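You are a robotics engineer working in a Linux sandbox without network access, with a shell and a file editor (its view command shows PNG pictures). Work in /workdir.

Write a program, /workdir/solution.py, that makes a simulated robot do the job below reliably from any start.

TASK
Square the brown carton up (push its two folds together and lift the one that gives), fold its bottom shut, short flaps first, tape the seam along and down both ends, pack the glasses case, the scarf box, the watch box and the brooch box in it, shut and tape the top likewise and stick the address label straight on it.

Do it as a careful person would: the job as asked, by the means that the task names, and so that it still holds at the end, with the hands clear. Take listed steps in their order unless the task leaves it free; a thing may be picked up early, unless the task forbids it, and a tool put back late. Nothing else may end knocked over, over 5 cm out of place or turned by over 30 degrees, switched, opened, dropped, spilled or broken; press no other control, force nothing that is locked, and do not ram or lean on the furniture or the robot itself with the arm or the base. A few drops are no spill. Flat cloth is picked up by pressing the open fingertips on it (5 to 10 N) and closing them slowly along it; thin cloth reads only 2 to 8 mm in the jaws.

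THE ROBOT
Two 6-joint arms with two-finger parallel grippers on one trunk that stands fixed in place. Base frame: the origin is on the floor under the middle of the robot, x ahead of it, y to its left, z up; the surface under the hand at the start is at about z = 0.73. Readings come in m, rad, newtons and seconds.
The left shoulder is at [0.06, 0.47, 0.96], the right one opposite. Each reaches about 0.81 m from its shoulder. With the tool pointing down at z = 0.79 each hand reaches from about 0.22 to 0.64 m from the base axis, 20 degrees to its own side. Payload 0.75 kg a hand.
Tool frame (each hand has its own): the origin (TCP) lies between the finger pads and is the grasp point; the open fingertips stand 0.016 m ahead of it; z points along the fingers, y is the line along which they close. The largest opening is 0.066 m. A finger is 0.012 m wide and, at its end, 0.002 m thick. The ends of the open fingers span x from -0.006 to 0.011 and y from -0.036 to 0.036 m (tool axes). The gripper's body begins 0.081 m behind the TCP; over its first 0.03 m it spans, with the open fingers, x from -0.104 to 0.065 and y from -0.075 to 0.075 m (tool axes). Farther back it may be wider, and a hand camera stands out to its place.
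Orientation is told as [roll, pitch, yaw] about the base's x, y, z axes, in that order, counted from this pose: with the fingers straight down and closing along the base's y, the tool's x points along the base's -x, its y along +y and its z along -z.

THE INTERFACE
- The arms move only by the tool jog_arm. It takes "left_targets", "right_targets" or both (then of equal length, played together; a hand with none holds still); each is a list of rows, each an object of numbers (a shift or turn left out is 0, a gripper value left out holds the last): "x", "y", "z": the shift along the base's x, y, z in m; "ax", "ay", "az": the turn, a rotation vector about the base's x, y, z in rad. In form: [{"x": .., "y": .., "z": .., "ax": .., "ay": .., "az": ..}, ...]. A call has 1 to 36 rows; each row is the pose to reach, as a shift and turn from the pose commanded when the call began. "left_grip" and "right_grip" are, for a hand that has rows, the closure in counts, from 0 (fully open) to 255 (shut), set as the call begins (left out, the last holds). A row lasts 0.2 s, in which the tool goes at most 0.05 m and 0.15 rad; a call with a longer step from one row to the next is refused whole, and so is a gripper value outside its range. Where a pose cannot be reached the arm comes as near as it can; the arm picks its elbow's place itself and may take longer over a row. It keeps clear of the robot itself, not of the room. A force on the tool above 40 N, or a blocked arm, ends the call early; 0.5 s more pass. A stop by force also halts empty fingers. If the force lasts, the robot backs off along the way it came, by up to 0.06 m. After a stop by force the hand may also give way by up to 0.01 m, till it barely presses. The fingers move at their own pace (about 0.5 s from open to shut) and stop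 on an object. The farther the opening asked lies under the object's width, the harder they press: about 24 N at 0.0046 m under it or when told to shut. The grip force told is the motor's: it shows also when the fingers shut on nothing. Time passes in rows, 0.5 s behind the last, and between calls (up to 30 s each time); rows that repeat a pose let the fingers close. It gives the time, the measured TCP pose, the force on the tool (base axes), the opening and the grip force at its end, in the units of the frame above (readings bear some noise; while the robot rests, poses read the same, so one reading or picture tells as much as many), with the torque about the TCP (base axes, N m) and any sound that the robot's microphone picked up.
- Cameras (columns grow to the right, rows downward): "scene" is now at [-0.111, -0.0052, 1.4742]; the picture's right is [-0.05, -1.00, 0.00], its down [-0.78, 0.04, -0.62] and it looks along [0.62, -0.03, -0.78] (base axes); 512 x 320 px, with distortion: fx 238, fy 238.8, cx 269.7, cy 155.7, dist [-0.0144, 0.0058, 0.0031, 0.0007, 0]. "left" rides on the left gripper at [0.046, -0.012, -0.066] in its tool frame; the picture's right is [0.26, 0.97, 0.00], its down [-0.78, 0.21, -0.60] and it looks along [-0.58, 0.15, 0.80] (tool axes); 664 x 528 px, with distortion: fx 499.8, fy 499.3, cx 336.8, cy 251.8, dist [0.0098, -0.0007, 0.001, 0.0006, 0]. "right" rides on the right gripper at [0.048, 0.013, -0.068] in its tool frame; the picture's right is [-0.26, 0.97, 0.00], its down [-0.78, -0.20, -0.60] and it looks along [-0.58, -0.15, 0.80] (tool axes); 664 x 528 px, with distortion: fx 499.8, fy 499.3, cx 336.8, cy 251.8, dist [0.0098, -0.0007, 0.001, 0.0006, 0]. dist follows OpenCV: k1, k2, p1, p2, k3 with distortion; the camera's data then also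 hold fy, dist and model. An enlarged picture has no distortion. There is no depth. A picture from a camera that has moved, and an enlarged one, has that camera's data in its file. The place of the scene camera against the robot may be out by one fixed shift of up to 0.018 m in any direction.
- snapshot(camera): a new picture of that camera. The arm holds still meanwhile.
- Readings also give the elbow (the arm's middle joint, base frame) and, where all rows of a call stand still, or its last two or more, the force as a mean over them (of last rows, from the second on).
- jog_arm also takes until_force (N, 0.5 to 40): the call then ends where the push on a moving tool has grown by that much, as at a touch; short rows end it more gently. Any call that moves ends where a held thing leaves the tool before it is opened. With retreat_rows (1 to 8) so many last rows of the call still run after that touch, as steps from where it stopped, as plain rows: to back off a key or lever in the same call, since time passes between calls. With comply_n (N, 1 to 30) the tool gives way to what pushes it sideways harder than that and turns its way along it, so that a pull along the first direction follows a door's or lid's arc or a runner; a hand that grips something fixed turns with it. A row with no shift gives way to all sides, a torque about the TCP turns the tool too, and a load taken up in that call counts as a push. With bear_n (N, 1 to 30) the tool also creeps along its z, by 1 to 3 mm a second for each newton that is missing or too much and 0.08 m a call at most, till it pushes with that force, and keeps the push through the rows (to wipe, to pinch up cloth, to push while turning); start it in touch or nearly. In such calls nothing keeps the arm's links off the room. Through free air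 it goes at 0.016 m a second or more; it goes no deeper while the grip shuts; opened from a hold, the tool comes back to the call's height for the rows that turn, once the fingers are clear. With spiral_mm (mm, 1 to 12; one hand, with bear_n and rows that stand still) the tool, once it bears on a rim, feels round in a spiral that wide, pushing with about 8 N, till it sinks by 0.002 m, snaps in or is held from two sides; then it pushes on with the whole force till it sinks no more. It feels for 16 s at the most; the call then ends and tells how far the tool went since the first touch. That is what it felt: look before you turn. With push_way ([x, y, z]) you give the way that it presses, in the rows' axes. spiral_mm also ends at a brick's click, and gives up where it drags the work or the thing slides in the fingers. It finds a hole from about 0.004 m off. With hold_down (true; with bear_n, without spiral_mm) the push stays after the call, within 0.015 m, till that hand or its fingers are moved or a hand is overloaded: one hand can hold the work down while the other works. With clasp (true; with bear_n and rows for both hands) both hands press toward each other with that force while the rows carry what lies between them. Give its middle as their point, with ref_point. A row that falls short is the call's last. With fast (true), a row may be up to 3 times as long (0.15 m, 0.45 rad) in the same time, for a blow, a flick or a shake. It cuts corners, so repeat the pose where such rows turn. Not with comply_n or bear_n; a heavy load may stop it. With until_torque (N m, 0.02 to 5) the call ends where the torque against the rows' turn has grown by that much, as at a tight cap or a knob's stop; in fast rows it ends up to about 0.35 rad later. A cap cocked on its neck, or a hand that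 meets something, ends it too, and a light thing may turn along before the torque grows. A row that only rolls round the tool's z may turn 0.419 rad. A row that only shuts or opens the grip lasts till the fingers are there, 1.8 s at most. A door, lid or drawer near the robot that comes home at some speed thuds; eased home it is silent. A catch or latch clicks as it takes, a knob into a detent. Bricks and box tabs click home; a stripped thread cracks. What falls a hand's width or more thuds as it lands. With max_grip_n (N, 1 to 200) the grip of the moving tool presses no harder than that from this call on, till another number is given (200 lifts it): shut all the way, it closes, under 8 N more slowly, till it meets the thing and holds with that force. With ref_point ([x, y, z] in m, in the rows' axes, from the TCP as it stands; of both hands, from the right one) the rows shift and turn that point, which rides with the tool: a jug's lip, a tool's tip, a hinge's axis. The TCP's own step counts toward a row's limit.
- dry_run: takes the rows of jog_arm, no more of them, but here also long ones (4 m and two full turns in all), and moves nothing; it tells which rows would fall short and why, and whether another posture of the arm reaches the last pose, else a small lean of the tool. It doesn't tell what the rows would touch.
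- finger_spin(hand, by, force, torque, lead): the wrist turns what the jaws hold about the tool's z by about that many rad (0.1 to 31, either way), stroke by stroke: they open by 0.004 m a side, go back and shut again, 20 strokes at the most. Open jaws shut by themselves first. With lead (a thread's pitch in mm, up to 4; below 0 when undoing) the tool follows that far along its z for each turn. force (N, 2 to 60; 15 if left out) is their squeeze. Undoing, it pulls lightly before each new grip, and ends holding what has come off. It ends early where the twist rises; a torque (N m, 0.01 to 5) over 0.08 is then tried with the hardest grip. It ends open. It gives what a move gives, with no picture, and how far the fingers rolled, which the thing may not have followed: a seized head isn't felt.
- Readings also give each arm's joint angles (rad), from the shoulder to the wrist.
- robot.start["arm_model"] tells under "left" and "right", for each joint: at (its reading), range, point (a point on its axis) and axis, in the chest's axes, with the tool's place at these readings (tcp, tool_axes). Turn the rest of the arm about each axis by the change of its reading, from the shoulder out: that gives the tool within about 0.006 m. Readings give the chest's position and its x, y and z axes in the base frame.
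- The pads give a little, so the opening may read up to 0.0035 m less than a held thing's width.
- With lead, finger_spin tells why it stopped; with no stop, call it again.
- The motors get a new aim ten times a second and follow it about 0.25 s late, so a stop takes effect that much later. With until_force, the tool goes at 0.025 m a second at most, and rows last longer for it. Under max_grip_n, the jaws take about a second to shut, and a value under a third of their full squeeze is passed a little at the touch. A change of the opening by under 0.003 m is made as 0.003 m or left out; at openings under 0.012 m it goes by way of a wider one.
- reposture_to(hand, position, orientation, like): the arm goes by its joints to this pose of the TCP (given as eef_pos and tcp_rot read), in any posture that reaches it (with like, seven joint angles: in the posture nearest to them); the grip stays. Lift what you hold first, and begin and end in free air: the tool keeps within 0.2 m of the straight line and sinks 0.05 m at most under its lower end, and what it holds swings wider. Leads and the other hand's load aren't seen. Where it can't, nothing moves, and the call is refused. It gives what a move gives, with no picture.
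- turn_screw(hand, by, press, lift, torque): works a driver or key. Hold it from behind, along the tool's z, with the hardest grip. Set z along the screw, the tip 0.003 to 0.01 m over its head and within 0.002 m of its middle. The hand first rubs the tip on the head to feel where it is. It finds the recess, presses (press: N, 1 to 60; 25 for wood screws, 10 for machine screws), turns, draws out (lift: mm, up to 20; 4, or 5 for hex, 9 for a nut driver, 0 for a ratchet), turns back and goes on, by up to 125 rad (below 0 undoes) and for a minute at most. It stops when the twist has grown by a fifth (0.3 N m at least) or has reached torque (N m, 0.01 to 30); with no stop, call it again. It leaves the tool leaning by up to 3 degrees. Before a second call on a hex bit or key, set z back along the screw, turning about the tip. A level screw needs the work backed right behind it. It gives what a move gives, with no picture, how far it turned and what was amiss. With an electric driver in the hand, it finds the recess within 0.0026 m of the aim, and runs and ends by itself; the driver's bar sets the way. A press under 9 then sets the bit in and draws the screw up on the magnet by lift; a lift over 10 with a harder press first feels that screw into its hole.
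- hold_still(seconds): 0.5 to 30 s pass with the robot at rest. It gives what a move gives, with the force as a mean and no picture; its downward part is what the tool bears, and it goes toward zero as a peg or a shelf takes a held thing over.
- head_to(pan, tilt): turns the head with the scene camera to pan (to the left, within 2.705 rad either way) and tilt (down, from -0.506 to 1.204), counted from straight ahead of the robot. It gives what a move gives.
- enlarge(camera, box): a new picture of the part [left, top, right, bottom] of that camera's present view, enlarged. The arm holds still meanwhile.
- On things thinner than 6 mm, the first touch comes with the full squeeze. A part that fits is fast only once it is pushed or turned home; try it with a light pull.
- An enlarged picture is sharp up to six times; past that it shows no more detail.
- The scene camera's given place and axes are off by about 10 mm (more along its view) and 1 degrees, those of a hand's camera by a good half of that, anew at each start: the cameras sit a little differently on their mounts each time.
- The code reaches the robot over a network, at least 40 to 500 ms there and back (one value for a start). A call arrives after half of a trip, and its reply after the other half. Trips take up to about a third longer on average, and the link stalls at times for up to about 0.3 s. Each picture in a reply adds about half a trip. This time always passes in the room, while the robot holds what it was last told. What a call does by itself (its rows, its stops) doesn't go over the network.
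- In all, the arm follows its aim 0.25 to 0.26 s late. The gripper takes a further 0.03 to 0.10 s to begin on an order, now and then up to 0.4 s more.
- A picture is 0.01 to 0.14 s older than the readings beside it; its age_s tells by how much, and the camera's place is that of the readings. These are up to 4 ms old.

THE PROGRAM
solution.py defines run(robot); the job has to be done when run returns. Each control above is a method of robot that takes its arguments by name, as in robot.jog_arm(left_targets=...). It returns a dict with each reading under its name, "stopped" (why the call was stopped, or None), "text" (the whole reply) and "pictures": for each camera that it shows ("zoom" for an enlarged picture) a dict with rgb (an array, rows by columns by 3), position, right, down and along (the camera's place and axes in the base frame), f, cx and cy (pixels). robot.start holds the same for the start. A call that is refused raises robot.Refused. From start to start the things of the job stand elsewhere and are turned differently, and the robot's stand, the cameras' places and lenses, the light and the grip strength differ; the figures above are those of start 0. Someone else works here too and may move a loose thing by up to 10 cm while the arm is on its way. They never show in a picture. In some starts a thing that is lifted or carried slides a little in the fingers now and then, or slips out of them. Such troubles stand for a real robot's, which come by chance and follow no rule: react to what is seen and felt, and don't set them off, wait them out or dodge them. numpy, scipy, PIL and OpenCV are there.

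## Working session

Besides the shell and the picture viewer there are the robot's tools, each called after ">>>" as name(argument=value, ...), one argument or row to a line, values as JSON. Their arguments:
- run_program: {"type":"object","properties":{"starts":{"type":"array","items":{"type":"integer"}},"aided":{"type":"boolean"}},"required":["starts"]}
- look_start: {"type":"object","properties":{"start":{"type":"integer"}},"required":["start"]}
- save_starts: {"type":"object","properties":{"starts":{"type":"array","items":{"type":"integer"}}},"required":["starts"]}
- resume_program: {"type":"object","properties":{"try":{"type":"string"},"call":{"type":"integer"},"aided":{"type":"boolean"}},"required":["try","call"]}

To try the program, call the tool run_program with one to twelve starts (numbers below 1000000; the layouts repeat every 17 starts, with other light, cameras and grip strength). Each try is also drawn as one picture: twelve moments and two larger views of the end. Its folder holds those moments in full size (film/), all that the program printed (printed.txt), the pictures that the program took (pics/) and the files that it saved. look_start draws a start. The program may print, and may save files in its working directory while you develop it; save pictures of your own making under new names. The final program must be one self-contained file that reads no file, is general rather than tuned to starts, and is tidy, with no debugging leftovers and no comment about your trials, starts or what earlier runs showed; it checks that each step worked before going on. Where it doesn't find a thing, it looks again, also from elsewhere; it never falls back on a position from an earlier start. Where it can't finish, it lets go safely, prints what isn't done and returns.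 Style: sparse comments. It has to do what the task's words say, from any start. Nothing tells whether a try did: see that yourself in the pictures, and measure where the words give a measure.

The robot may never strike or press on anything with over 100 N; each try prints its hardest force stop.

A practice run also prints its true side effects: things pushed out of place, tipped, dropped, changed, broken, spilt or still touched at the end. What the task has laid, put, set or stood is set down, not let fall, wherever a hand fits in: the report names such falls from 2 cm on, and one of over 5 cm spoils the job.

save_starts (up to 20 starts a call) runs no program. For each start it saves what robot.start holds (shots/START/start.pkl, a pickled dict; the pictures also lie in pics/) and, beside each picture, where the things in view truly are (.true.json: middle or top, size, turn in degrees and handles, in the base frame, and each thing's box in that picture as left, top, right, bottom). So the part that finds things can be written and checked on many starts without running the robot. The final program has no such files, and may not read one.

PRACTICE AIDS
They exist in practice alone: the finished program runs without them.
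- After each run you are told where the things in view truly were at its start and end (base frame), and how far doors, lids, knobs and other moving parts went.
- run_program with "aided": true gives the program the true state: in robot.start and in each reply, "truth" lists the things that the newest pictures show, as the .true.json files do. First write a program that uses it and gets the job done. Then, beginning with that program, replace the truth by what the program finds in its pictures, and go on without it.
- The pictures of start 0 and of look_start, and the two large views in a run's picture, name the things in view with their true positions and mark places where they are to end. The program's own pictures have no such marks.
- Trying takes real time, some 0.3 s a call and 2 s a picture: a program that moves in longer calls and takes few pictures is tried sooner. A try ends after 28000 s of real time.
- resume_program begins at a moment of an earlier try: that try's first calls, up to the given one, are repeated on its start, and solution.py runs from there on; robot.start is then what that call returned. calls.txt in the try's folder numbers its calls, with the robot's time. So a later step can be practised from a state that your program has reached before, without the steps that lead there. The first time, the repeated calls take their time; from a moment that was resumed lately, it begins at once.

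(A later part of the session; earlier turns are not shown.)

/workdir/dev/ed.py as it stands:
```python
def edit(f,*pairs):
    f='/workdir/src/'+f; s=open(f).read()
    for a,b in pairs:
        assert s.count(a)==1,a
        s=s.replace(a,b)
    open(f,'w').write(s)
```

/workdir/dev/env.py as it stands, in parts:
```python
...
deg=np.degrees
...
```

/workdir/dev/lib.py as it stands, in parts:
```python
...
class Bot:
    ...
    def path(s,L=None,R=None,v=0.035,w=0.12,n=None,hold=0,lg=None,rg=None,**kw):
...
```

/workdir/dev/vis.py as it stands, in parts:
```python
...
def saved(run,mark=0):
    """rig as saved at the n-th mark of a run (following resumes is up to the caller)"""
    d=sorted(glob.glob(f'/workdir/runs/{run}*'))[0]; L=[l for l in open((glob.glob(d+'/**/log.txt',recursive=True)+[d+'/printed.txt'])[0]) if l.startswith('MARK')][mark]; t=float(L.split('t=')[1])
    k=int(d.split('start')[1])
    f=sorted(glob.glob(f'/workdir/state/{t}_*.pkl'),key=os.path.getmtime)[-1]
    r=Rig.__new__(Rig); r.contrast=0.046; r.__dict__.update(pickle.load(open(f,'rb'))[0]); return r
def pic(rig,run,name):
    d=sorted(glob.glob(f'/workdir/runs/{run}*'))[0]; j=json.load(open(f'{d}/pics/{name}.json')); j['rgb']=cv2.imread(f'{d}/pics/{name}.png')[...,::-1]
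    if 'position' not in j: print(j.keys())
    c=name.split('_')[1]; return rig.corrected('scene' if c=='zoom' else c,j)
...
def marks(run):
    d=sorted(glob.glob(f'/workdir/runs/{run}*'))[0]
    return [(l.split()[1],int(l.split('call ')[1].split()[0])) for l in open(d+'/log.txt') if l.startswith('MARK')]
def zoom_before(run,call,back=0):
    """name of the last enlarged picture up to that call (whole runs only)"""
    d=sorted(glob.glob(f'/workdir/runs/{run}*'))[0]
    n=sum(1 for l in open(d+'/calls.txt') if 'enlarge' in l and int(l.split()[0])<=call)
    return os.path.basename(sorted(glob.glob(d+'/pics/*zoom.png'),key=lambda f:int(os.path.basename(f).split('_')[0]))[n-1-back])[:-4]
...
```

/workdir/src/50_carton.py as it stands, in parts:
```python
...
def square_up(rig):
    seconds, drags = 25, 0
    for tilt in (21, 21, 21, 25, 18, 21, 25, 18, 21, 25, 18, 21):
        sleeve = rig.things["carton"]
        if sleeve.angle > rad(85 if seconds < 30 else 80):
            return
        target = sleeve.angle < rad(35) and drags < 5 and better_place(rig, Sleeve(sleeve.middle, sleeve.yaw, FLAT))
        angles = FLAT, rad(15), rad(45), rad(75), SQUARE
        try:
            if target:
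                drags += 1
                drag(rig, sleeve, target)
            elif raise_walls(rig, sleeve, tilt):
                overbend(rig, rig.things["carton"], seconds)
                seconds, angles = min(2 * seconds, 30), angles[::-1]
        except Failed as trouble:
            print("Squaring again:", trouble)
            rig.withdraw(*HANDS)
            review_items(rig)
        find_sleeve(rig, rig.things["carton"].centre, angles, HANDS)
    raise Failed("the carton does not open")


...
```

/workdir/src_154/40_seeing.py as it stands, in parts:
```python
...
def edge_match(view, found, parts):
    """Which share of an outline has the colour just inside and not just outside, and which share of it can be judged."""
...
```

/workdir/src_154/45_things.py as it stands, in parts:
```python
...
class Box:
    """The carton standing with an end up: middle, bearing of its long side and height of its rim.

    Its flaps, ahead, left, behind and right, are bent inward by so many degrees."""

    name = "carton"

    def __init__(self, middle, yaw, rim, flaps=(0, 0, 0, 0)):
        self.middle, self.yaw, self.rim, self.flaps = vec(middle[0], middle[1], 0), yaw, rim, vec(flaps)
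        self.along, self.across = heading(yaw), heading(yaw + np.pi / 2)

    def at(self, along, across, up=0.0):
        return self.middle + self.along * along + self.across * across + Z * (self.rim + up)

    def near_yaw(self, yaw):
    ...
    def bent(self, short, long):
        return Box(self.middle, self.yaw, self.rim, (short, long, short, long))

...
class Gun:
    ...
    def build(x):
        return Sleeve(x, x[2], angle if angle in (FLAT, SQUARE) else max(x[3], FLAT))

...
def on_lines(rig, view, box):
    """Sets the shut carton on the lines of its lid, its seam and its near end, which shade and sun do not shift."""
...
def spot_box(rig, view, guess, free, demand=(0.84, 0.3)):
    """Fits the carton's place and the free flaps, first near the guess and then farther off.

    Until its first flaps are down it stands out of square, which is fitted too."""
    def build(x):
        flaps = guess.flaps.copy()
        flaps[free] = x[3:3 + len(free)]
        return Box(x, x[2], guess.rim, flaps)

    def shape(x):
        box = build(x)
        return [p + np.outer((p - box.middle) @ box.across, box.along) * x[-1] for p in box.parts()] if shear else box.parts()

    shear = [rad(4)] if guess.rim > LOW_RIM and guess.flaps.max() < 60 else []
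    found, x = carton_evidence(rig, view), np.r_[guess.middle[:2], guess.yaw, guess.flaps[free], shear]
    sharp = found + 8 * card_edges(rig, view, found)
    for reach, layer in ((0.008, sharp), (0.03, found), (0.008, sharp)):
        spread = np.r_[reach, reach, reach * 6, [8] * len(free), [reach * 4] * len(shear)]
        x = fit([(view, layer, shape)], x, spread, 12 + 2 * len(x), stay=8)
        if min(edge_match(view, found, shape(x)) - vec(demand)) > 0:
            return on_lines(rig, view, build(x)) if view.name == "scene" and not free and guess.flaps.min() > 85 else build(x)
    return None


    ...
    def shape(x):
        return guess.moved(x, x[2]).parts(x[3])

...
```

```bash
cd /workdir; for d in runs/155_*; do echo $d; grep -E "wall|level|MARK|miss" $d/log.txt | sed -e 's/c=.*wall/wall/' -e 's/ T .*//' | cut -c1-130; done; grep -n "def mark" -A12 dev/env.py
```

```text
runs/155_start120
MARK 0:find_the_things cpu 11 call 47 t=85.8
squeezed:  wall 2 B 0 ? 0 0
raised -35:  wall 2 B 0 ? 0 0
squeezed:  wall 5 B 0 0 ? 0
raised 9:  wall 27 B 0 0 ? 0
stood: wall 85 B 0 0 ? 0
alone: wall 86 B 0 0 ? 0
overbent:  wall 135 B ? 0 0 0
MARK 1:square_the_carton_up cpu 7 call 94 t=191.9
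clasped: wall 90 B 0 0 0 0
turned: wall 84 B 0 0 0 0
down: wall 84 B 0 0 0 0
MARK 2:stand_it_on_its_top cpu 2 call 111 t=217.1
level True [ 0.419 -0.183] l85.8 l68.6 r70.9 f-5.4 b-6.4 up [-0.004 -0.   ] l e=[13  2 21] F=[-2  8 12] r e=[ 9 -6 15] F=[-0 -7 20
shorts [32.  0. 35.  0.]: wall 86 B 34 35 -2 -1
level False [ 0.416 -0.187] l87.7 l86.4 r86.0 f-1.5 b-1.5 up [-0.002  0.001] l e=[ 0 -5  9] F=[-1  3  5] r e=[2 4 6] F=[1 1 6]
bent: wall 88 B 145 143 -2 -2
shorts [74.  0. 73.  0.]: wall 88 B 97 98 -1 -1
MARK 3:fold_the_bottom's_short_flaps cpu 2 call 135 t=258.3
runs/155_start132
MARK 0:find_the_things cpu 11 call 47 t=89.1
squeezed:  wall 6 B 0 -0 0 0
raised 10:  wall 28 B 0 -0 0 0
stood: wall 86 B 0 -0 ? 0
alone: wall 86 B 0 -0 ? 0
overbent:  wall 135 B ? -0 0 0
MARK 1:square_the_carton_up cpu 7 call 77 t=173.7
clasped: wall 90 B 0 0 0 0
turned: wall 86 B 0 0 0 0
down: wall 86 B 0 0 0 0
MARK 2:stand_it_on_its_top cpu 1 call 94 t=199.8
level False [ 0.408 -0.18 ] l87.7 l88.0 r91.7 f-1.5 b-1.5 up [ 0.001 -0.002] l e=[ 4 -0 11] F=[0 2 6] r e=[ 5 -3  4] F=[ 2 -2  7]
bent: wall 88 B 146 146 -2 -2
shorts [76.  0. 73.  0.]: wall 88 B 97 97 -1 -1
MARK 3:fold_the_bottom's_short_flaps cpu 1 call 110 t=232.2
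runs/155_start157
MARK 0:find_the_things cpu 10 call 47 t=98.7
squeezed:  wall 5 B 0 -0 0 0
raised 9:  wall 27 B 0 -0 0 0
stood: wall 85 B 0 -0 ? 0
alone: wall 86 B 0 -0 0 0
overbent:  wall 135 B ? -0 0 0
MARK 1:square_the_carton_up cpu 4 call 77 t=184.8
clasped: wall 90 B 0 -0 0 0
turned: wall 86 B 0 -0 0 0
down: wall 86 B 0 -0 0 0
MARK 2:stand_it_on_its_top cpu 1 call 93 t=214.1
level False [ 0.408 -0.181] l88.9 l92.7 r90.5 f0.0 b0.1 up [ 0. -0.] l e=[ 4 -1  6] F=[-2  4  5] r e=[ 4 -2  4] F=[ 1 -2  6]
bent: wall 89 B 148 144 ? 0
shorts [76.  0. 74.  0.]: wall 88 B 90 90 0 0
MARK 3:fold_the_bottom's_short_flaps cpu 1 call 106 t=245.8
26:def mark(rig,name):
27-    spy=rig.robot; rig.now=spy.hold_still(seconds=0.5)
28-    d={k:v for k,v in rig.__dict__.items() if k!='robot'}
29-    pickle.dump((d,spy.n,spy.truth),open('/workdir/state/%s.pkl'%'_'.join(map(str,_key(rig.now))),'wb')); print(f'MARK {name} call {spy.n} t={rig.now["time"]}')
30-def begin(robot,cls=None):
31-    spy=Spy(robot); cls=cls or Rig
32-    if robot.start['time']==0: return cls(spy)
33-    me=_key(robot.start); c=[]
34-    for f in glob.glob('/workdir/state/*.pkl'):
35-        d=abs(vec([float(x) for x in os.path.basename(f)[:-4].split('_')])-me)
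36-        if d[1:].max()<0.02 and d[0]<30: c.append((round(d[1:].max()*1000+d[0],1),-os.path.getmtime(f),f))
37-    d,spy.n,t=pickle.load(open(min(c)[2],'rb')); spy.truth={**t,**spy.truth}; print('resumed, mismatch',min(c)[0])
38-    rig=cls.__new__(cls); rig.__dict__.update(d); rig.robot=spy; rig.now=robot.start
```

```bash
cd /workdir && grep -n "for aside in" src_*/50_carton.py; grep -h -B1 -A1 "^level True" runs/1[2-5]*/log.txt | grep -E "^level" | cut -c1-150; ls -d runs/14[3-8]_* ; for f in runs/14[4-7]_*/log.txt; do echo $f; grep -E "level|variant|aside|wall" $f | sed -e 's/c=.*wall/wall/' -e 's/ T .*//' | cut -c1-140 | head -4; done 2>/dev/null | head -70; cat dev/step_near.py
```

```text
src_115/50_carton.py:300:    for aside in (0.008, 0.018, 0, 0.028):
src_123/50_carton.py:300:    for aside in (0.008, 0.018, 0, 0.028):
src_126/50_carton.py:301:    for aside in (0.008, 0.018, 0, 0.028):
src_129/50_carton.py:301:    for aside in (0.008, 0.018, 0, 0.028):
src_139/50_carton.py:305:    for aside in (0.008, 0.018, 0, 0.028):
src_142/50_carton.py:304:    for aside in (0.008, 0.018, 0, 0.028):
src_149/50_carton.py:304:    for aside in (0.008, 0.018, 0, 0.028):
src_154/50_carton.py:304:    for aside in (0.008, 0.018, 0, 0.028):
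level True [ 0.452 -0.172] l85.6 l66.1 r69.5 f-4.9 b-6.1 up [-0.  0.] l e=[15  5 21] F=[-1  7 12] r e=[ 9 -4 18] F=[-1 -4 17]
level True [ 0.408 -0.177] l87.6 l82.0 r82.8 f-1.7 b-2.0 up [0. 0.] l e=[12  1 14] F=[2 0 8] r e=[ 5 -1  9] F=[-1 -2 11]
level True [ 0.413 -0.156] l88.5 l89.8 ? f90.0 b90.1 up [-0.  0.] l e=[ 1 -5 16] F=[-1  4  5] r e=[ 1 -1  4] F=[-1  0  6]
level True [ 0.413 -0.183] l86.5 l70.7 r74.8 f-3.8 b-5.4 up [0. 0.] l e=[12  0 21] F=[ 3  1 11] r e=[ 8 -3 14] F=[-2 -5 19]
level True [ 0.406 -0.16 ] l87.7 l89.8 ? f90.0 b90.1 up [0.    0.001] l e=[-4 -9 17] F=[-3  2  6] r e=[2 1 2] F=[0 0 7]
level True [ 0.415 -0.181] l86.5 l69.6 r74.5 f-3.5 b-5.2 up [0. 0.] l e=[18  2 22] F=[ 2  2 11] r e=[ 9 -4 14] F=[-1 -6 20]
level True [ 0.417 -0.168] l83.0 l61.9 r61.7 f-9.4 b-9.3 up [0. 0.] l e=[17  4 27] F=[-2  7 16] r e=[13 -9 18] F=[-0 -8 22]
level True [ 0.401 -0.179] l87.3 l78.0 r80.1 f-2.3 b-3.3 up [ 0. -0.] l e=[15  2 15] F=[-1  3 10] r e=[ 4 -2 11] F=[-2 -4 13]
level True [ 0.406 -0.182] l87.0 l75.4 r78.2 f-3.3 b-4.5 up [-0.003  0.   ] l e=[13  2 19] F=[ 0  6 12] r e=[ 9 -5 12] F=[-2 -7 17]
level True [ 0.407 -0.177] l87.7 l82.5 r89.9 f-0.5 b-1.4 up [-0. -0.] l e=[ 7  1 13] F=[0 1 7] r e=[ 5 -4  3] F=[ 2 -2  7]
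level True [ 0.42  -0.157] l88.0 l89.8 ? f90.0 b90.1 up [0.    0.001] l e=[-4 -7 14] F=[-3  3  6] r e=[2 1 5] F=[0 0 6]
level True [ 0.413 -0.182] l86.7 l71.9 r75.9 f-3.3 b-4.7 up [-0.001 -0.001] l e=[12  2 19] F=[ 2  2 11] r e=[10 -4 13] F=[-2 -5 17]
level True [ 0.415 -0.183] l87.4 l78.0 r80.2 f-2.1 b-3.0 up [0.001 0.   ] l e=[ 7 -2 16] F=[ 2  0 10] r e=[ 6 -2 10] F=[-0 -3 13]
level True [ 0.396 -0.181] l88.6 l83.0 r89.3 f0.0 b0.2 up [ 0.001 -0.001] l e=[ 4 -4 13] F=[-1  2  6] r e=[3 1 4] F=[1 0 6]
level True [ 0.438 -0.171] l87.7 l80.7 r86.7 f-1.5 b-1.5 up [0. 0.] l e=[ 7  0 15] F=[ 2 -0  7] r e=[ 6 -4  6] F=[ 1 -4 10]
level True [ 0.41  -0.157] l89.5 l89.8 ? f90.0 b90.0 up [-0.001 -0.   ] l e=[ 1 -5 13] F=[-2  3  6] r e=[ 4 -2  2] F=[2 0 7]
level True [ 0.412 -0.158] l88.0 l89.8 ? f90.0 b90.1 up [-0.     0.001] l e=[-3 -6 14] F=[-2  3  6] r e=[4 1 3] F=[-2 -0  7]
level True [ 0.423 -0.161] l88.8 l89.8 r89.8 f90.0 ? up [0.    0.001] l e=[-4 -7 15] F=[-2  5  6] r e=[ 0 -1  6] F=[-0 -1  6]
level True [0. 0.] ? ? ? ? ? up [0. 0.] l e=[11  1 14] F=[0 2 8] r e=[ 5 -2  8] F=[-0 -5 13]
level True [ 0.419 -0.183] l85.8 l68.6 r70.9 f-5.4 b-6.4 up [-0.004 -0.   ] l e=[13  2 21] F=[-2  8 12] r e=[ 9 -6 15] F=[-0 -7 20]
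runs/143_start120
runs/144_start120
runs/144_start20
runs/144_start22
runs/144_start45
runs/145_start45
runs/146_start45
runs/147_start45
runs/148_start126
runs/148_start130
runs/148_start131
runs/148_start132
runs/148_start133
runs/148_start134
runs/148_start135
runs/148_start136
runs/148_start137
runs/148_start138
runs/148_start139
runs/148_start143
runs/144_start120/log.txt
squeezed:  wall 6 B 0 -0 0 0
raised 8:  wall 27 B 0 -0 ? 0
stood: wall 86 B 0 -0 ? 0
alone: wall 86 B 0 -0 ? 0
runs/144_start20/log.txt
squeezed:  wall 2 B 0 -0 0 0
raised -1:  wall 2 B 0 -0 0 0
squeezed:  wall 6 B 0 -0 0 0
raised 9:  wall 27 B 0 -0 0 0
runs/144_start22/log.txt
squeezed:  wall 2 B 0 -0 0 0
raised 1:  wall 2 B 0 -0 0 0
squeezed:  wall 2 B 0 -0 0 0
raised -1:  wall 2 B 0 -0 0 0
runs/144_start45/log.txt
squeezed:  wall 2 B 0 ? 0 0
raised 0:  wall 2 B 0 -0 0 0
squeezed:  wall 2 B -0 ? 0 0
raised -39:  wall 2 B -0 ? 0 0
runs/145_start45/log.txt
trouble: wall ? B ? ? ? ?
trouble: wall ? B ? ? ? ?
trouble: wall ? B ? ? ? ?
runs/146_start45/log.txt
pre wall 85.3 yaw -84.0 L [0.395, -0.053, 0.866] R [0.42, -0.295, 0.866] flaps 0.0 0.0 l p=[418 -56 996] e=[ 1 -1 -1] r p=[ 423 -305  997] e
(-4, 0) wall 85.3 yaw -84.0 L [0.395, -0.053, 0.866] R [0.42, -0.295, 0.866] flaps 0.0 0.0 l p=[420 -64 997] e=[ 3 -2  1] r p=[ 422 -298  99
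(0, 0) wall 85.3 yaw -84.0 L [0.395, -0.053, 0.866] R [0.42, -0.295, 0.866] flaps 0.0 0.0 l p=[420 -69 997] e=[ 3 -3  0] r p=[ 424 -294  999
(0, 1) wall 85.3 yaw -84.0 L [0.395, -0.053, 0.866] R [0.42, -0.295, 0.866] flaps 0.0 0.3 l p=[417 -71 997] e=[ 4 -2 -1] r p=[ 423 -292  999
runs/147_start45/log.txt
level False [ 0.406 -0.174] l87.8 l89.3 r90.6 f0.0 b0.2 up [-0. -0.] l e=[2 0 8] F=[ 0 -0  5] r e=[ 5 -5  4] F=[ 0 -3  7]
bent: wall 88 B 148 148 ? 0
shorts [74.  0. 71.  0.]: wall 88 B 97 97 0 0
import json,env
from env import *
import step_full
def run(robot):
    q=json.load(open('/workdir/dev/queue.json')); v=q.pop(0); json.dump(q,open('/workdir/dev/queue.json','w'))
    rig=begin(robot); rig.verbose=0; rig.showfit=0; rig.variant=v
    t=Taping(rig,False); t.aside=0.002; t.force=v.get('force',1); t.see_rock()
    try: t.near_end()
    except Failed as e: print('FAILED',e); return
    rig.shift('right',vec(0,-0.1,0.05),speed=0.02)
    end_taped(rig,t.box,-1)
```

```bash
cd /workdir && sed -i 's/for aside in (0.008, 0.018, 0, 0.028):/for aside in (0.026, 0.022, 0.008, 0.03):/; s/seconds, drags = 25, 0/seconds, drags = 15, 0/' src/50_carton.py && grep -n "for aside in\|seconds, drags" src/50_carton.py
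```

```text
154:    seconds, drags = 15, 0
310:    for aside in (0.026, 0.022, 0.008, 0.03):
```

>>> run_program(
  starts=[132,120,162,158],
  aided=true,
)

```text
start 132: the program ran to its end; ended at 269 s after 135 calls; force stops 0; side effects: none; picture: runs/156_start132/film.png
truly, at the start (base frame, m): brown carton middle [0.479, -0.192, 0.732], turned -76.0 degrees; glasses case middle [0.482, 0.044, 0.748], turned -85.0 degrees; brown carton inside top [0.436, -0.203, 0.818], turned -76.0 degrees; scarf box middle [0.558, 0.075, 0.745], turned -90.0 degrees; watch box middle [0.37, 0.037, 0.75], turned 113.0 degrees; brooch box middle [0.414, 0.269, 0.744], turned 5.0 degrees; address label middle [0.659, 0.137, 0.805], turned -87.0 degrees; brown carton front bottom flap middle [0.388, -0.215, 0.732], turned to 0.0 degrees (shut 90.0, open 0.0); brown carton left bottom flap middle [0.383, -0.18, 0.739], turned to 0.0 degrees (shut 90.0, open 0.0); brown carton back bottom flap middle [0.43, -0.379, 0.742], turned to 0.0 degrees (shut 90.0, open 0.0); brown carton left wall middle [0.47, -0.158, 0.739], turned to 2.0 degrees (shut 90.0, open 0.0); brown carton back wall middle [0.521, -0.356, 0.742], turned to 178.0 degrees (shut 90.0, open 0.0); brown carton left top flap middle [0.557, -0.135, 0.739], turned to 0.0 degrees (shut 90.0, open 0.0); brown carton front top flap middle [0.57, -0.169, 0.732], turned to 0.0 degrees (shut 90.0, open 0.0); brown carton back top flap middle [0.612, -0.333, 0.742], turned to 0.0 degrees (shut 90.0, open 0.0); phone bridge middle [0.567, 0.295, 0.747], turned -90.0 degrees
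truly, at the end (base frame, m): brown carton middle [0.314, -0.174, 0.866], turned -89.0 degrees; glasses case middle [0.484, 0.054, 0.748], turned -82.0 degrees; brown carton inside top [0.4, -0.172, 0.911], turned -89.0 degrees; scarf box middle [0.558, 0.075, 0.745], turned -90.0 degrees; watch box middle [0.37, 0.037, 0.75], turned 113.0 degrees; brooch box middle [0.414, 0.269, 0.744], turned 5.0 degrees; address label middle [0.659, 0.137, 0.805], turned -87.0 degrees; brown carton left bottom flap middle [0.397, -0.096, 0.907], turned to 97.7 degrees (shut 90.0, open 0.0); brown carton left wall middle [0.398, -0.054, 0.866], turned to 87.7 degrees (shut 90.0, open 0.0); brown carton right wall middle [0.403, -0.297, 0.866], turned to 87.7 degrees (shut 90.0, open 0.0); brown carton right bottom flap middle [0.404, -0.254, 0.907], turned to 98.5 degrees (shut 90.0, open 0.0); brown carton front bottom flap middle [0.313, -0.174, 0.96], turned to -1.4 degrees (shut 90.0, open 0.0); brown carton back bottom flap middle [0.488, -0.177, 0.96], turned to -1.4 degrees (shut 90.0, open 0.0); brown carton left top flap middle [0.398, -0.054, 0.777], turned to 0.2 degrees (shut 90.0, open 0.0); brown carton right top flap middle [0.403, -0.297, 0.777], turned to 0.2 degrees (shut 90.0, open 0.0); brown carton back wall middle [0.487, -0.177, 0.866], turned to 92.3 degrees (shut 90.0, open 0.0)
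truly, parts that move: brown carton front bottom flap turns from 90 (shut) to 0 (open) degrees: 0 at the start, -2 to 0 on the way, -1.4 at the end; brown carton left bottom flap turns from 90 (shut) to 0 (open) degrees: 0 at the start, 0 to 147.2 on the way, 97.7 at the end; brown carton back bottom flap turns from 90 (shut) to 0 (open) degrees: 0 at the start, -1.8 to 0.2 on the way, -1.4 at the end; brown carton left wall turns from 90 (shut) to 0 (open) degrees: 2 at the start, 2 to 135 on the way, 87.7 at the end; brown carton back wall turns from 90 (shut) to 0 (open) degrees: 178 at the start, 45 to 178 on the way, 92.3 at the end; brown carton left top flap turns from 90 (shut) to 0 (open) degrees: 0 at the start, 0 to 0.2 on the way, 0.2 at the end; brown carton front top flap turns from 90 (shut) to 0 (open) degrees: 0 at the start, -0.2 to 2.3 on the way, 2.3 at the end; brown carton back top flap turns from 90 (shut) to 0 (open) degrees: 0 at the start, -0.8 to 2.4 on the way, -0.3 at the end
MARK 3:fold_the_bottom's_short_flaps cpu 1 call 135 t=268.8

start 120: the program ran to its end; ended at 263 s after 142 calls; force stops 0; side effects: none; picture: runs/156_start120/film.png
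truly, at the start (base frame, m): brown carton middle [0.437, -0.145, 0.732], turned -90.0 degrees; glasses case middle [0.403, 0.105, 0.748], turned -89.0 degrees; brown carton inside top [0.392, -0.145, 0.818], turned -90.0 degrees; scarf box middle [0.487, 0.105, 0.745], turned -92.0 degrees; watch box middle [0.303, 0.233, 0.75], turned -132.0 degrees; brooch box middle [0.282, 0.145, 0.744], turned -100.0 degrees; address label middle [0.6, 0.115, 0.805], turned -90.0 degrees; brown carton left bottom flap middle [0.347, -0.11, 0.739], turned to 0.0 degrees (shut 90.0, open 0.0); brown carton front bottom flap middle [0.343, -0.145, 0.732], turned to 0.0 degrees (shut 90.0, open 0.0); brown carton left wall middle [0.437, -0.11, 0.739], turned to 2.0 degrees (shut 90.0, open 0.0); brown carton back bottom flap middle [0.343, -0.315, 0.742], turned to 0.0 degrees (shut 90.0, open 0.0); phone bridge middle [0.517, 0.295, 0.747], turned -90.0 degrees; brown carton left top flap middle [0.527, -0.11, 0.739], turned to 0.0 degrees (shut 90.0, open 0.0); brown carton front top flap middle [0.531, -0.145, 0.732], turned to 0.0 degrees (shut 90.0, open 0.0); brown carton back wall middle [0.437, -0.315, 0.742], turned to 178.0 degrees (shut 90.0, open 0.0); label feeder middle [0.626, 0.115, 0.767], turned -90.0 degrees
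truly, at the end (base frame, m): brown carton middle [0.316, -0.184, 0.866], turned -101.0 degrees; glasses case middle [0.403, 0.105, 0.748], turned -89.0 degrees; brown carton inside top [0.401, -0.201, 0.911], turned -101.0 degrees; scarf box middle [0.487, 0.105, 0.745], turned -92.0 degrees; watch box middle [0.303, 0.233, 0.75], turned -132.0 degrees; brooch box middle [0.282, 0.145, 0.744], turned -100.0 degrees; address label middle [0.6, 0.115, 0.805], turned -90.0 degrees; battery pack middle [0.342, 0.49, 0.753], turned -86.0 degrees; purple turntable middle [0.332, 0.655, 0.739], turned -90.0 degrees; red tape gun middle [0.451, -0.566, 0.759], turned 10.0 degrees; side rail middle [0.517, 0.512, 0.747], turned -90.0 degrees; side rail middle [0.517, 0.462, 0.747], turned -90.0 degrees; light bar middle [0.517, 0.411, 0.752], turned 0.0 degrees; brown carton right bottom flap middle [0.38, -0.304, 0.956], turned to 1.2 degrees (shut 90.0, open 0.0); bar rest middle [0.517, 0.4, 0.736], turned -90.0 degrees; light bar middle [0.517, 0.359, 0.752], turned 0.0 degrees
truly, parts that move: brown carton left bottom flap turns from 90 (shut) to 0 (open) degrees: 0 at the start, 0 to 1.5 on the way, 1.2 at the end; brown carton front bottom flap turns from 90 (shut) to 0 (open) degrees: 0 at the start, -1.3 to 0.2 on the way, -1.2 at the end; brown carton left wall turns from 90 (shut) to 0 (open) degrees: 2 at the start, 2 to 135 on the way, 100.8 at the end; brown carton back bottom flap turns from 90 (shut) to 0 (open) degrees: 0 at the start, -1.4 to 0.3 on the way, -1.2 at the end; brown carton left top flap turns from 90 (shut) to 0 (open) degrees: 0 at the start, -1.3 to 0 on the way, -1.2 at the end; brown carton front top flap turns from 90 (shut) to 0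 (open) degrees: 0 at the start, -0.2 to 0.4 on the way, -0.2 at the end; brown carton back wall turns from 90 (shut) to 0 (open) degrees: 178 at the start, 45 to 178 on the way, 79.2 at the end; brown carton right bottom flap turns from 90 (shut) to 0 (open) degrees: -0 at the start, -0 to 1.5 on the way, 1.2 at the end
MARK 3:fold_the_bottom's_short_flaps cpu 3 call 142 t=263.2

start 162: the program ran to its end; ended at 257 s after 149 calls; force stops 0; side effects: none; picture: runs/156_start162/film.png
truly, at the start (base frame, m): brown carton middle [0.421, -0.106, 0.732], turned -63.0 degrees; glasses case middle [0.422, 0.194, 0.748], turned -94.0 degrees; brown carton inside top [0.381, -0.126, 0.818], turned -63.0 degrees; scarf box middle [0.526, 0.178, 0.745], turned 94.0 degrees; watch box middle [0.317, 0.079, 0.75], turned 25.0 degrees; brooch box middle [0.319, 0.221, 0.744], turned -66.0 degrees; address label middle [0.616, 0.109, 0.805], turned -83.0 degrees; brown carton left bottom flap middle [0.325, -0.115, 0.739], turned to 0.0 degrees (shut 90.0, open 0.0); brown carton front bottom flap middle [0.338, -0.148, 0.732], turned to 0.0 degrees (shut 90.0, open 0.0); brown carton left wall middle [0.405, -0.074, 0.739], turned to 2.0 degrees (shut 90.0, open 0.0); brown carton back bottom flap middle [0.414, -0.3, 0.742], turned to 0.0 degrees (shut 90.0, open 0.0); brown carton left top flap middle [0.486, -0.034, 0.739], turned to 0.0 degrees (shut 90.0, open 0.0); brown carton back wall middle [0.498, -0.257, 0.742], turned to 178.0 degrees (shut 90.0, open 0.0); brown carton front top flap middle [0.505, -0.063, 0.732], turned to 0.0 degrees (shut 90.0, open 0.0); brown carton back top flap middle [0.582, -0.215, 0.742], turned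 to 0.0 degrees (shut 90.0, open 0.0); phone bridge middle [0.517, 0.345, 0.747], turned -90.0 degrees
truly, at the end (base frame, m): brown carton middle [0.326, -0.193, 0.866], turned -87.0 degrees; glasses case middle [0.422, 0.194, 0.748], turned -94.0 degrees; brown carton inside top [0.413, -0.188, 0.911], turned -87.0 degrees; scarf box middle [0.526, 0.178, 0.745], turned 94.0 degrees; watch box middle [0.316, 0.08, 0.75], turned 24.0 degrees; brooch box middle [0.319, 0.221, 0.744], turned -66.0 degrees; address label middle [0.616, 0.109, 0.805], turned -83.0 degrees; brown carton right bottom flap middle [0.418, -0.27, 0.908], turned to 96.8 degrees (shut 90.0, open 0.0); brown carton left bottom flap middle [0.407, -0.113, 0.909], turned to 96.1 degrees (shut 90.0, open 0.0); brown carton right wall middle [0.419, -0.313, 0.866], turned to 87.7 degrees (shut 90.0, open 0.0); brown carton left wall middle [0.407, -0.07, 0.866], turned to 87.7 degrees (shut 90.0, open 0.0); brown carton back bottom flap middle [0.501, -0.19, 0.96], turned to -1.4 degrees (shut 90.0, open 0.0); brown carton front bottom flap middle [0.325, -0.193, 0.96], turned to -1.4 degrees (shut 90.0, open 0.0); brown carton right top flap middle [0.419, -0.313, 0.777], turned to -0.0 degrees (shut 90.0, open 0.0); brown carton left top flap middle [0.407, -0.07, 0.777], turned to 0.0 degrees (shut 90.0, open 0.0); brown carton back wall middle [0.5, -0.19, 0.866], turned to 92.3 degrees (shut 90.0, open 0.0)
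truly, parts that move: brown carton left bottom flap turns from 90 (shut) to 0 (open) degrees: 0 at the start, 0 to 146.8 on the way, 96.1 at the end; brown carton front bottom flap turns from 90 (shut) to 0 (open) degrees: 0 at the start, -14.4 to 0.2 on the way, -1.4 at the end; brown carton left wall turns from 90 (shut) to 0 (open) degrees: 2 at the start, 2 to 135 on the way, 87.7 at the end; brown carton back bottom flap turns from 90 (shut) to 0 (open) degrees: 0 at the start, -6.6 to 0.3 on the way, -1.4 at the end; brown carton left top flap turns from 90 (shut) to 0 (open) degrees: 0 at the start, 0 to 0 on the way, 0 at the end; brown carton back wall turns from 90 (shut) to 0 (open) degrees: 178 at the start, 45 to 178 on the way, 92.3 at the end; brown carton front top flap turns from 90 (shut) to 0 (open) degrees: 0 at the start, -0.2 to 1.4 on the way, 1.4 at the end; brown carton back top flap turns from 90 (shut) to 0 (open) degrees: 0 at the start, 0 to 2.1 on the way, 0.3 at the end
MARK 3:fold_the_bottom's_short_flaps cpu 2 call 149 t=256.9

start 158: the program ran to its end; ended at 270 s after 125 calls; force stops 0; side effects: none; picture: runs/156_start158/film.png
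truly, at the start (base frame, m): brown carton middle [0.487, -0.145, 0.732], turned -90.0 degrees; glasses case middle [0.453, 0.105, 0.748], turned -89.0 degrees; brown carton inside top [0.442, -0.145, 0.818], turned -90.0 degrees; scarf box middle [0.537, 0.105, 0.745], turned -92.0 degrees; watch box middle [0.367, 0.055, 0.75], turned -88.0 degrees; brooch box middle [0.369, 0.221, 0.744], turned -39.0 degrees; address label middle [0.65, 0.115, 0.805], turned -90.0 degrees; brown carton left bottom flap middle [0.397, -0.11, 0.739], turned to 0.0 degrees (shut 90.0, open 0.0); brown carton front bottom flap middle [0.393, -0.145, 0.732], turned to 0.0 degrees (shut 90.0, open 0.0); brown carton left wall middle [0.487, -0.11, 0.739], turned to 2.0 degrees (shut 90.0, open 0.0); brown carton back bottom flap middle [0.393, -0.315, 0.742], turned to 0.0 degrees (shut 90.0, open 0.0); brown carton back wall middle [0.487, -0.315, 0.742], turned to 178.0 degrees (shut 90.0, open 0.0); brown carton left top flap middle [0.577, -0.11, 0.739], turned to 0.0 degrees (shut 90.0, open 0.0); brown carton front top flap middle [0.581, -0.145, 0.732], turned to 0.0 degrees (shut 90.0, open 0.0); brown carton back top flap middle [0.581, -0.315, 0.742], turned to 0.0 degrees (shut 90.0, open 0.0); phone bridge middle [0.567, 0.295, 0.747], turned -90.0 degrees
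truly, at the end (base frame, m): brown carton middle [0.286, -0.199, 0.862], turned -91.0 degrees; glasses case middle [0.453, 0.105, 0.748], turned -89.0 degrees; brown carton inside top [0.371, -0.201, 0.909], turned -91.0 degrees; scarf box middle [0.537, 0.105, 0.745], turned -92.0 degrees; watch box middle [0.367, 0.055, 0.75], turned -88.0 degrees; brooch box middle [0.369, 0.221, 0.744], turned -39.0 degrees; address label middle [0.65, 0.115, 0.805], turned -90.0 degrees; brown carton left bottom flap middle [0.373, -0.071, 0.954], turned to 5.4 degrees (shut 90.0, open 0.0); brown carton right bottom flap middle [0.367, -0.307, 0.954], turned to 5.3 degrees (shut 90.0, open 0.0); brown carton left wall middle [0.375, -0.067, 0.865], turned to 98.1 degrees (shut 90.0, open 0.0); brown carton right wall middle [0.37, -0.311, 0.864], turned to 98.1 degrees (shut 90.0, open 0.0); brown carton back bottom flap middle [0.457, -0.179, 0.96], turned to -1.3 degrees (shut 90.0, open 0.0); brown carton front bottom flap middle [0.283, -0.199, 0.956], turned to -1.3 degrees (shut 90.0, open 0.0); brown carton left top flap middle [0.377, -0.067, 0.775], turned to -0.8 degrees (shut 90.0, open 0.0); brown carton right top flap middle [0.371, -0.311, 0.774], turned to 0.2 degrees (shut 90.0, open 0.0); brown carton back wall middle [0.458, -0.179, 0.867], turned to 81.9 degrees (shut 90.0, open 0.0)
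truly, parts that move: brown carton left bottom flap turns from 90 (shut) to 0 (open) degrees: 0 at the start, 0 to 5.6 on the way, 5.4 at the end; brown carton front bottom flap turns from 90 (shut) to 0 (open) degrees: 0 at the start, -2.6 to 0 on the way, -1.3 at the end; brown carton left wall turns from 90 (shut) to 0 (open) degrees: 2 at the start, 2 to 135 on the way, 98.1 at the end; brown carton back bottom flap turns from 90 (shut) to 0 (open) degrees: 0 at the start, -2.6 to 0.2 on the way, -1.3 at the end; brown carton back wall turns from 90 (shut) to 0 (open) degrees: 178 at the start, 45 to 178 on the way, 81.9 at the end; brown carton left top flap turns from 90 (shut) to 0 (open) degrees: 0 at the start, -3.2 to 0 on the way, -0.8 at the end; brown carton front top flap turns from 90 (shut) to 0 (open) degrees: 0 at the start, 0 to 0.5 on the way, 0.3 at the end; brown carton back top flap turns from 90 (shut) to 0 (open) degrees: 0 at the start, -0.5 to 8.8 on the way, -0.5 at the end
MARK 3:fold_the_bottom's_short_flaps cpu 2 call 125 t=269.6
```

```bash
cd /workdir; for d in runs/156_*; do echo $d; sed -n '/^down/,$p' $d/log.txt | grep -E "wall|level|miss"  | sed -e 's/c=.*wall/wall/' -e 's/ T .*//' | cut -c1-140; done; sed -i 's/for aside in (0.026, 0.022, 0.008, 0.03):/for aside in (0.016, 0.022, 0.008, 0.03):/' src/50_carton.py
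```

```text
runs/156_start120
down: wall 86 B 0 0 0 0
level False [ 0.408 -0.188] l135.0 l1.5 r1.5 f-1.3 b-1.4 up [0.014 0.027] l e=[4 0 5] F=[-6 12  7] r e=[  9 -14   2] F=[ 4 -4  2]
bent:  wall 126 B 1 1 ? -1
   [137] miss carton #1 [0.797 0.898]
   [138] miss carton #2 [0.801 0.845]
shorts [75.  0. 74.  0.]: wall ? B ? 1 ? ?
runs/156_start132
down: wall 86 B 0 -0 0 0
level False [ 0.407 -0.183] l92.2 l83.5 r84.3 f-2.0 b-1.8 up [0.002 0.001] l e=[10 -1 13] F=[-0  4  8] r e=[ 7 -5  8] F=[ 4 -4 14]
bent: wall 92 B 147 146 -1 -2
shorts [75.  0. 77.  0.]: wall 88 B 98 98 -1 -1
runs/156_start158
down: wall 86 B 0 -0 0 0
level False [ 0.412 -0.186] l135.0 l5.6 r5.5 f-2.6 b-2.6 up [0.017 0.025] l e=[4 1 5] F=[-2  6  7] r e=[  6 -16   2] F=[ 2 -7  4]
bent:  wall 126 B 5 5 -2 -2
   [122] miss carton #1 [0.823 0.801]
shorts [73.  0. 76.  0.]: wall 98 B 5 5 -1 -1
runs/156_start162
down: wall 85 B 0 -0 0 0
level True [ 0.429 -0.195] l99.7 l43.2 r60.9 f-14.4 b-6.6 up [-0.006 -0.001] l e=[21  6 22] F=[-4 15 16] r e=[ 16 -16  24] F=[ 2 -9 24]
shorts [40.  0. 30.  0.]: wall 95 B 20 29 -2 -1
level False [ 0.414 -0.195] l92.2 l83.5 r85.0 f-1.6 b-1.5 up [0.002 0.001] l e=[-1 -6 12] F=[-2  1  6] r e=[3 1 9] F=[ 2  0 10]
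bent: wall 92 B 146 147 -2 -2
shorts [75.  0. 74.  0.]: wall 88 B 96 97 -1 -1
```

>>> resume_program(
  try="154_start132",
  call=126,
  aided=true,
)

```text
start 132: the program ran to its end; ended at 270 s after 13 calls; force stops 0; side effects: none; picture: runs/157_start132/film.png
truly, at the start (base frame, m): brown carton middle [0.479, -0.192, 0.732], turned -76.0 degrees; glasses case middle [0.482, 0.044, 0.748], turned -85.0 degrees; brown carton inside top [0.436, -0.203, 0.818], turned -76.0 degrees; scarf box middle [0.558, 0.075, 0.745], turned -90.0 degrees; watch box middle [0.37, 0.037, 0.75], turned 113.0 degrees; brooch box middle [0.414, 0.269, 0.744], turned 5.0 degrees; address label middle [0.659, 0.137, 0.805], turned -87.0 degrees; brown carton front bottom flap middle [0.388, -0.215, 0.732], turned to 0.0 degrees (shut 90.0, open 0.0); brown carton left bottom flap middle [0.383, -0.18, 0.739], turned to 0.0 degrees (shut 90.0, open 0.0); brown carton back bottom flap middle [0.43, -0.379, 0.742], turned to 0.0 degrees (shut 90.0, open 0.0); brown carton left wall middle [0.47, -0.158, 0.739], turned to 2.0 degrees (shut 90.0, open 0.0); brown carton back wall middle [0.521, -0.356, 0.742], turned to 178.0 degrees (shut 90.0, open 0.0); brown carton left top flap middle [0.557, -0.135, 0.739], turned to 0.0 degrees (shut 90.0, open 0.0); brown carton front top flap middle [0.57, -0.169, 0.732], turned to 0.0 degrees (shut 90.0, open 0.0); brown carton back top flap middle [0.612, -0.333, 0.742], turned to 0.0 degrees (shut 90.0, open 0.0); phone bridge middle [0.567, 0.295, 0.747], turned -90.0 degrees
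truly, at the end (base frame, m): brown carton middle [0.315, -0.185, 0.866], turned -81.0 degrees; glasses case middle [0.486, 0.052, 0.748], turned -83.0 degrees; brown carton inside top [0.4, -0.171, 0.911], turned -81.0 degrees; scarf box middle [0.558, 0.075, 0.745], turned -90.0 degrees; watch box middle [0.37, 0.037, 0.75], turned 113.0 degrees; brooch box middle [0.414, 0.269, 0.744], turned 5.0 degrees; address label middle [0.659, 0.137, 0.805], turned -87.0 degrees; brown carton left bottom flap middle [0.387, -0.097, 0.907], turned to 98.0 degrees (shut 90.0, open 0.0); brown carton left wall middle [0.382, -0.054, 0.866], turned to 87.7 degrees (shut 90.0, open 0.0); brown carton right wall middle [0.42, -0.295, 0.866], turned to 87.7 degrees (shut 90.0, open 0.0); brown carton right bottom flap middle [0.415, -0.253, 0.907], turned to 98.8 degrees (shut 90.0, open 0.0); brown carton front bottom flap middle [0.314, -0.185, 0.96], turned to -1.4 degrees (shut 90.0, open 0.0); brown carton back bottom flap middle [0.488, -0.164, 0.96], turned to -1.4 degrees (shut 90.0, open 0.0); brown carton left top flap middle [0.382, -0.054, 0.777], turned to 0.1 degrees (shut 90.0, open 0.0); brown carton right top flap middle [0.42, -0.295, 0.777], turned to 0.0 degrees (shut 90.0, open 0.0); brown carton back wall middle [0.487, -0.164, 0.866], turned to 92.3 degrees (shut 90.0, open 0.0)
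truly, parts that move: brown carton front bottom flap turns from 90 (shut) to 0 (open) degrees: 0 at the start, -1.5 to 0.1 on the way, -1.4 at the end; brown carton left bottom flap turns from 90 (shut) to 0 (open) degrees: 0 at the start, 0 to 147.6 on the way, 98 at the end; brown carton back bottom flap turns from 90 (shut) to 0 (open) degrees: 0 at the start, -1.5 to 0.2 on the way, -1.4 at the end; brown carton left wall turns from 90 (shut) to 0 (open) degrees: 2 at the start, 2 to 135 on the way, 87.7 at the end; brown carton back wall turns from 90 (shut) to 0 (open) degrees: 178 at the start, 45 to 178 on the way, 92.3 at the end; brown carton left top flap turns from 90 (shut) to 0 (open) degrees: 0 at the start, 0 to 0.1 on the way, 0.1 at the end; brown carton front top flap turns from 90 (shut) to 0 (open) degrees: 0 at the start, -0.3 to 1.9 on the way, 1.3 at the end; brown carton back top flap turns from 90 (shut) to 0 (open) degrees: 0 at the start, -0.7 to 1.8 on the way, -0.5 at the end
MARK 3:fold_the_bottom's_short_flaps cpu 1 call 139 t=269.6
```

```bash
cd /workdir; for d in runs/157_*; do echo $d; cat $d/log.txt | grep -E "wall|level|miss"  | sed -e 's/c=.*wall/wall/' -e 's/ T .*//' | cut -c1-140; done
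```

```text
runs/157_start132
level False [ 0.406 -0.18 ] l87.8 l93.9 r92.3 f-1.5 b-1.5 up [-0.002  0.   ] l e=[ 8 -0  8] F=[-2  5  5] r e=[ 6 -4  3] F=[ 1 -2  6]
bent: wall 88 B 147 148 -2 -2
shorts [75.  0. 74.  0.]: wall 88 B 98 99 -1 -1
```

```bash
cd /workdir && cat > /tmp/e4.py <<'EOF'
import sys; sys.path.insert(0,'/workdir/dev')
from ed import edit
edit('45_things.py',('''        if min(edge_match(view, found, shape(x)) - vec(demand)) > 0:
            return on_lines(rig, view, build(x)) if view.name == "scene" and not free and guess.flaps.min() > 85 else build(x)
''','''        match, seen = edge_match(view, found, shape(x))
        if match > demand[0] and seen > demand[1]:
            box = on_lines(rig, view, build(x)) if view.name == "scene" and not free and guess.flaps.min() > 85 else build(x)
            box.match, box.shear = match, x[-1] * len(shear)
            return box
'''),
('''    Its flaps, ahead, left, behind and right, are bent inward by so many degrees."""

    name = "carton"
''','''    Its flaps, ahead, left, behind and right, are bent inward by so many degrees."""

    name, match, shear = "carton", 0.0, 0.0
'''))
EOF
python /tmp/e4.py; cat > dev/t67.py <<'EOF'
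from vis import *
from multiprocessing import Pool
def one(run):
    ms=marks(run); i=[n for n,(a,c) in enumerate(ms) if a.startswith('2:')][0]; r=saved(run,i); c=ms[i+1][1]
    g=r.things['carton']; out=[]
    for back in (0,):
        v=pic(r,run,zoom_before(run,c,back))
        for a in (10,75):
            b=env.spot_box(r,v,g.bent(a,0),[0,2],(-1,-1)); out.append(f'{b.match:.3f} {b.flaps[::2].round()} sh {deg(b.shear):.1f} yaw {deg(b.yaw):.0f}')
    return run+' '+' | '.join(out)
runs=[os.path.basename(d) for d in sorted(glob.glob('/workdir/runs/15[456]_*'))]
with Pool(4) as p: print(*p.map(one,runs),sep='\n')
EOF
cd dev; time python t67.py
```

```text
154_start132 0.679 [-0. 30.] sh 20.2 yaw 105 | 0.682 [73. 93.] sh 0.0 yaw 86
154_start148 0.953 [16. 28.] sh 3.6 yaw 94 | 0.921 [75. 76.] sh 0.0 yaw 91
154_start150 0.968 [17. 27.] sh 2.6 yaw 94 | 0.968 [76. 78.] sh 0.0 yaw 92
154_start153 0.973 [16. 28.] sh 2.8 yaw 96 | 0.971 [76. 76.] sh 0.0 yaw 95
154_start156 0.935 [16. 30.] sh 3.0 yaw 94 | 0.922 [75. 74.] sh 0.0 yaw 92
154_start157 0.941 [16. 26.] sh 3.3 yaw 94 | 0.930 [74. 78.] sh 0.0 yaw 91
154_start158 0.954 [17. 27.] sh 2.8 yaw 92 | 0.943 [74. 77.] sh 0.0 yaw 90
154_start159 0.948 [18. 26.] sh 3.4 yaw 92 | 0.941 [74. 75.] sh 0.0 yaw 90
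154_start160 0.964 [16. 25.] sh 3.3 yaw 93 | 0.956 [75. 75.] sh 0.0 yaw 91
154_start161 0.928 [18. 29.] sh 3.3 yaw 96 | 0.898 [74. 73.] sh 0.0 yaw 94
154_start162 0.897 [16. 26.] sh 3.9 yaw 94 | 0.867 [75. 77.] sh 0.0 yaw 92
154_start163 0.968 [13. 28.] sh 2.9 yaw 94 | 0.963 [75. 77.] sh 0.0 yaw 93
155_start120 0.961 [16. 28.] sh 4.0 yaw 95 | 0.937 [76. 76.] sh 0.0 yaw 93
155_start132 0.969 [15. 25.] sh 3.2 yaw 96 | 0.949 [77. 74.] sh 0.0 yaw 94
155_start157 0.940 [15. 26.] sh 2.7 yaw 93 | 0.936 [75. 72.] sh 0.0 yaw 91
156_start120 0.951 [1. 4.] sh -7.6 yaw 81 | 0.792 [75. 74.] sh 0.0 yaw 90
156_start132 0.994 [16. 23.] sh 2.8 yaw 91 | 0.981 [75. 75.] sh 0.0 yaw 89
156_start158 0.985 [6. 6.] sh -5.8 yaw 90 | 0.830 [78. 78.] sh 0.0 yaw 96
156_start162 0.917 [15. 26.] sh 3.7 yaw 93 | 0.891 [74. 72.] sh 0.0 yaw 92
real	0m8.852s
user	0m16.672s
sys	0m0.320s
```

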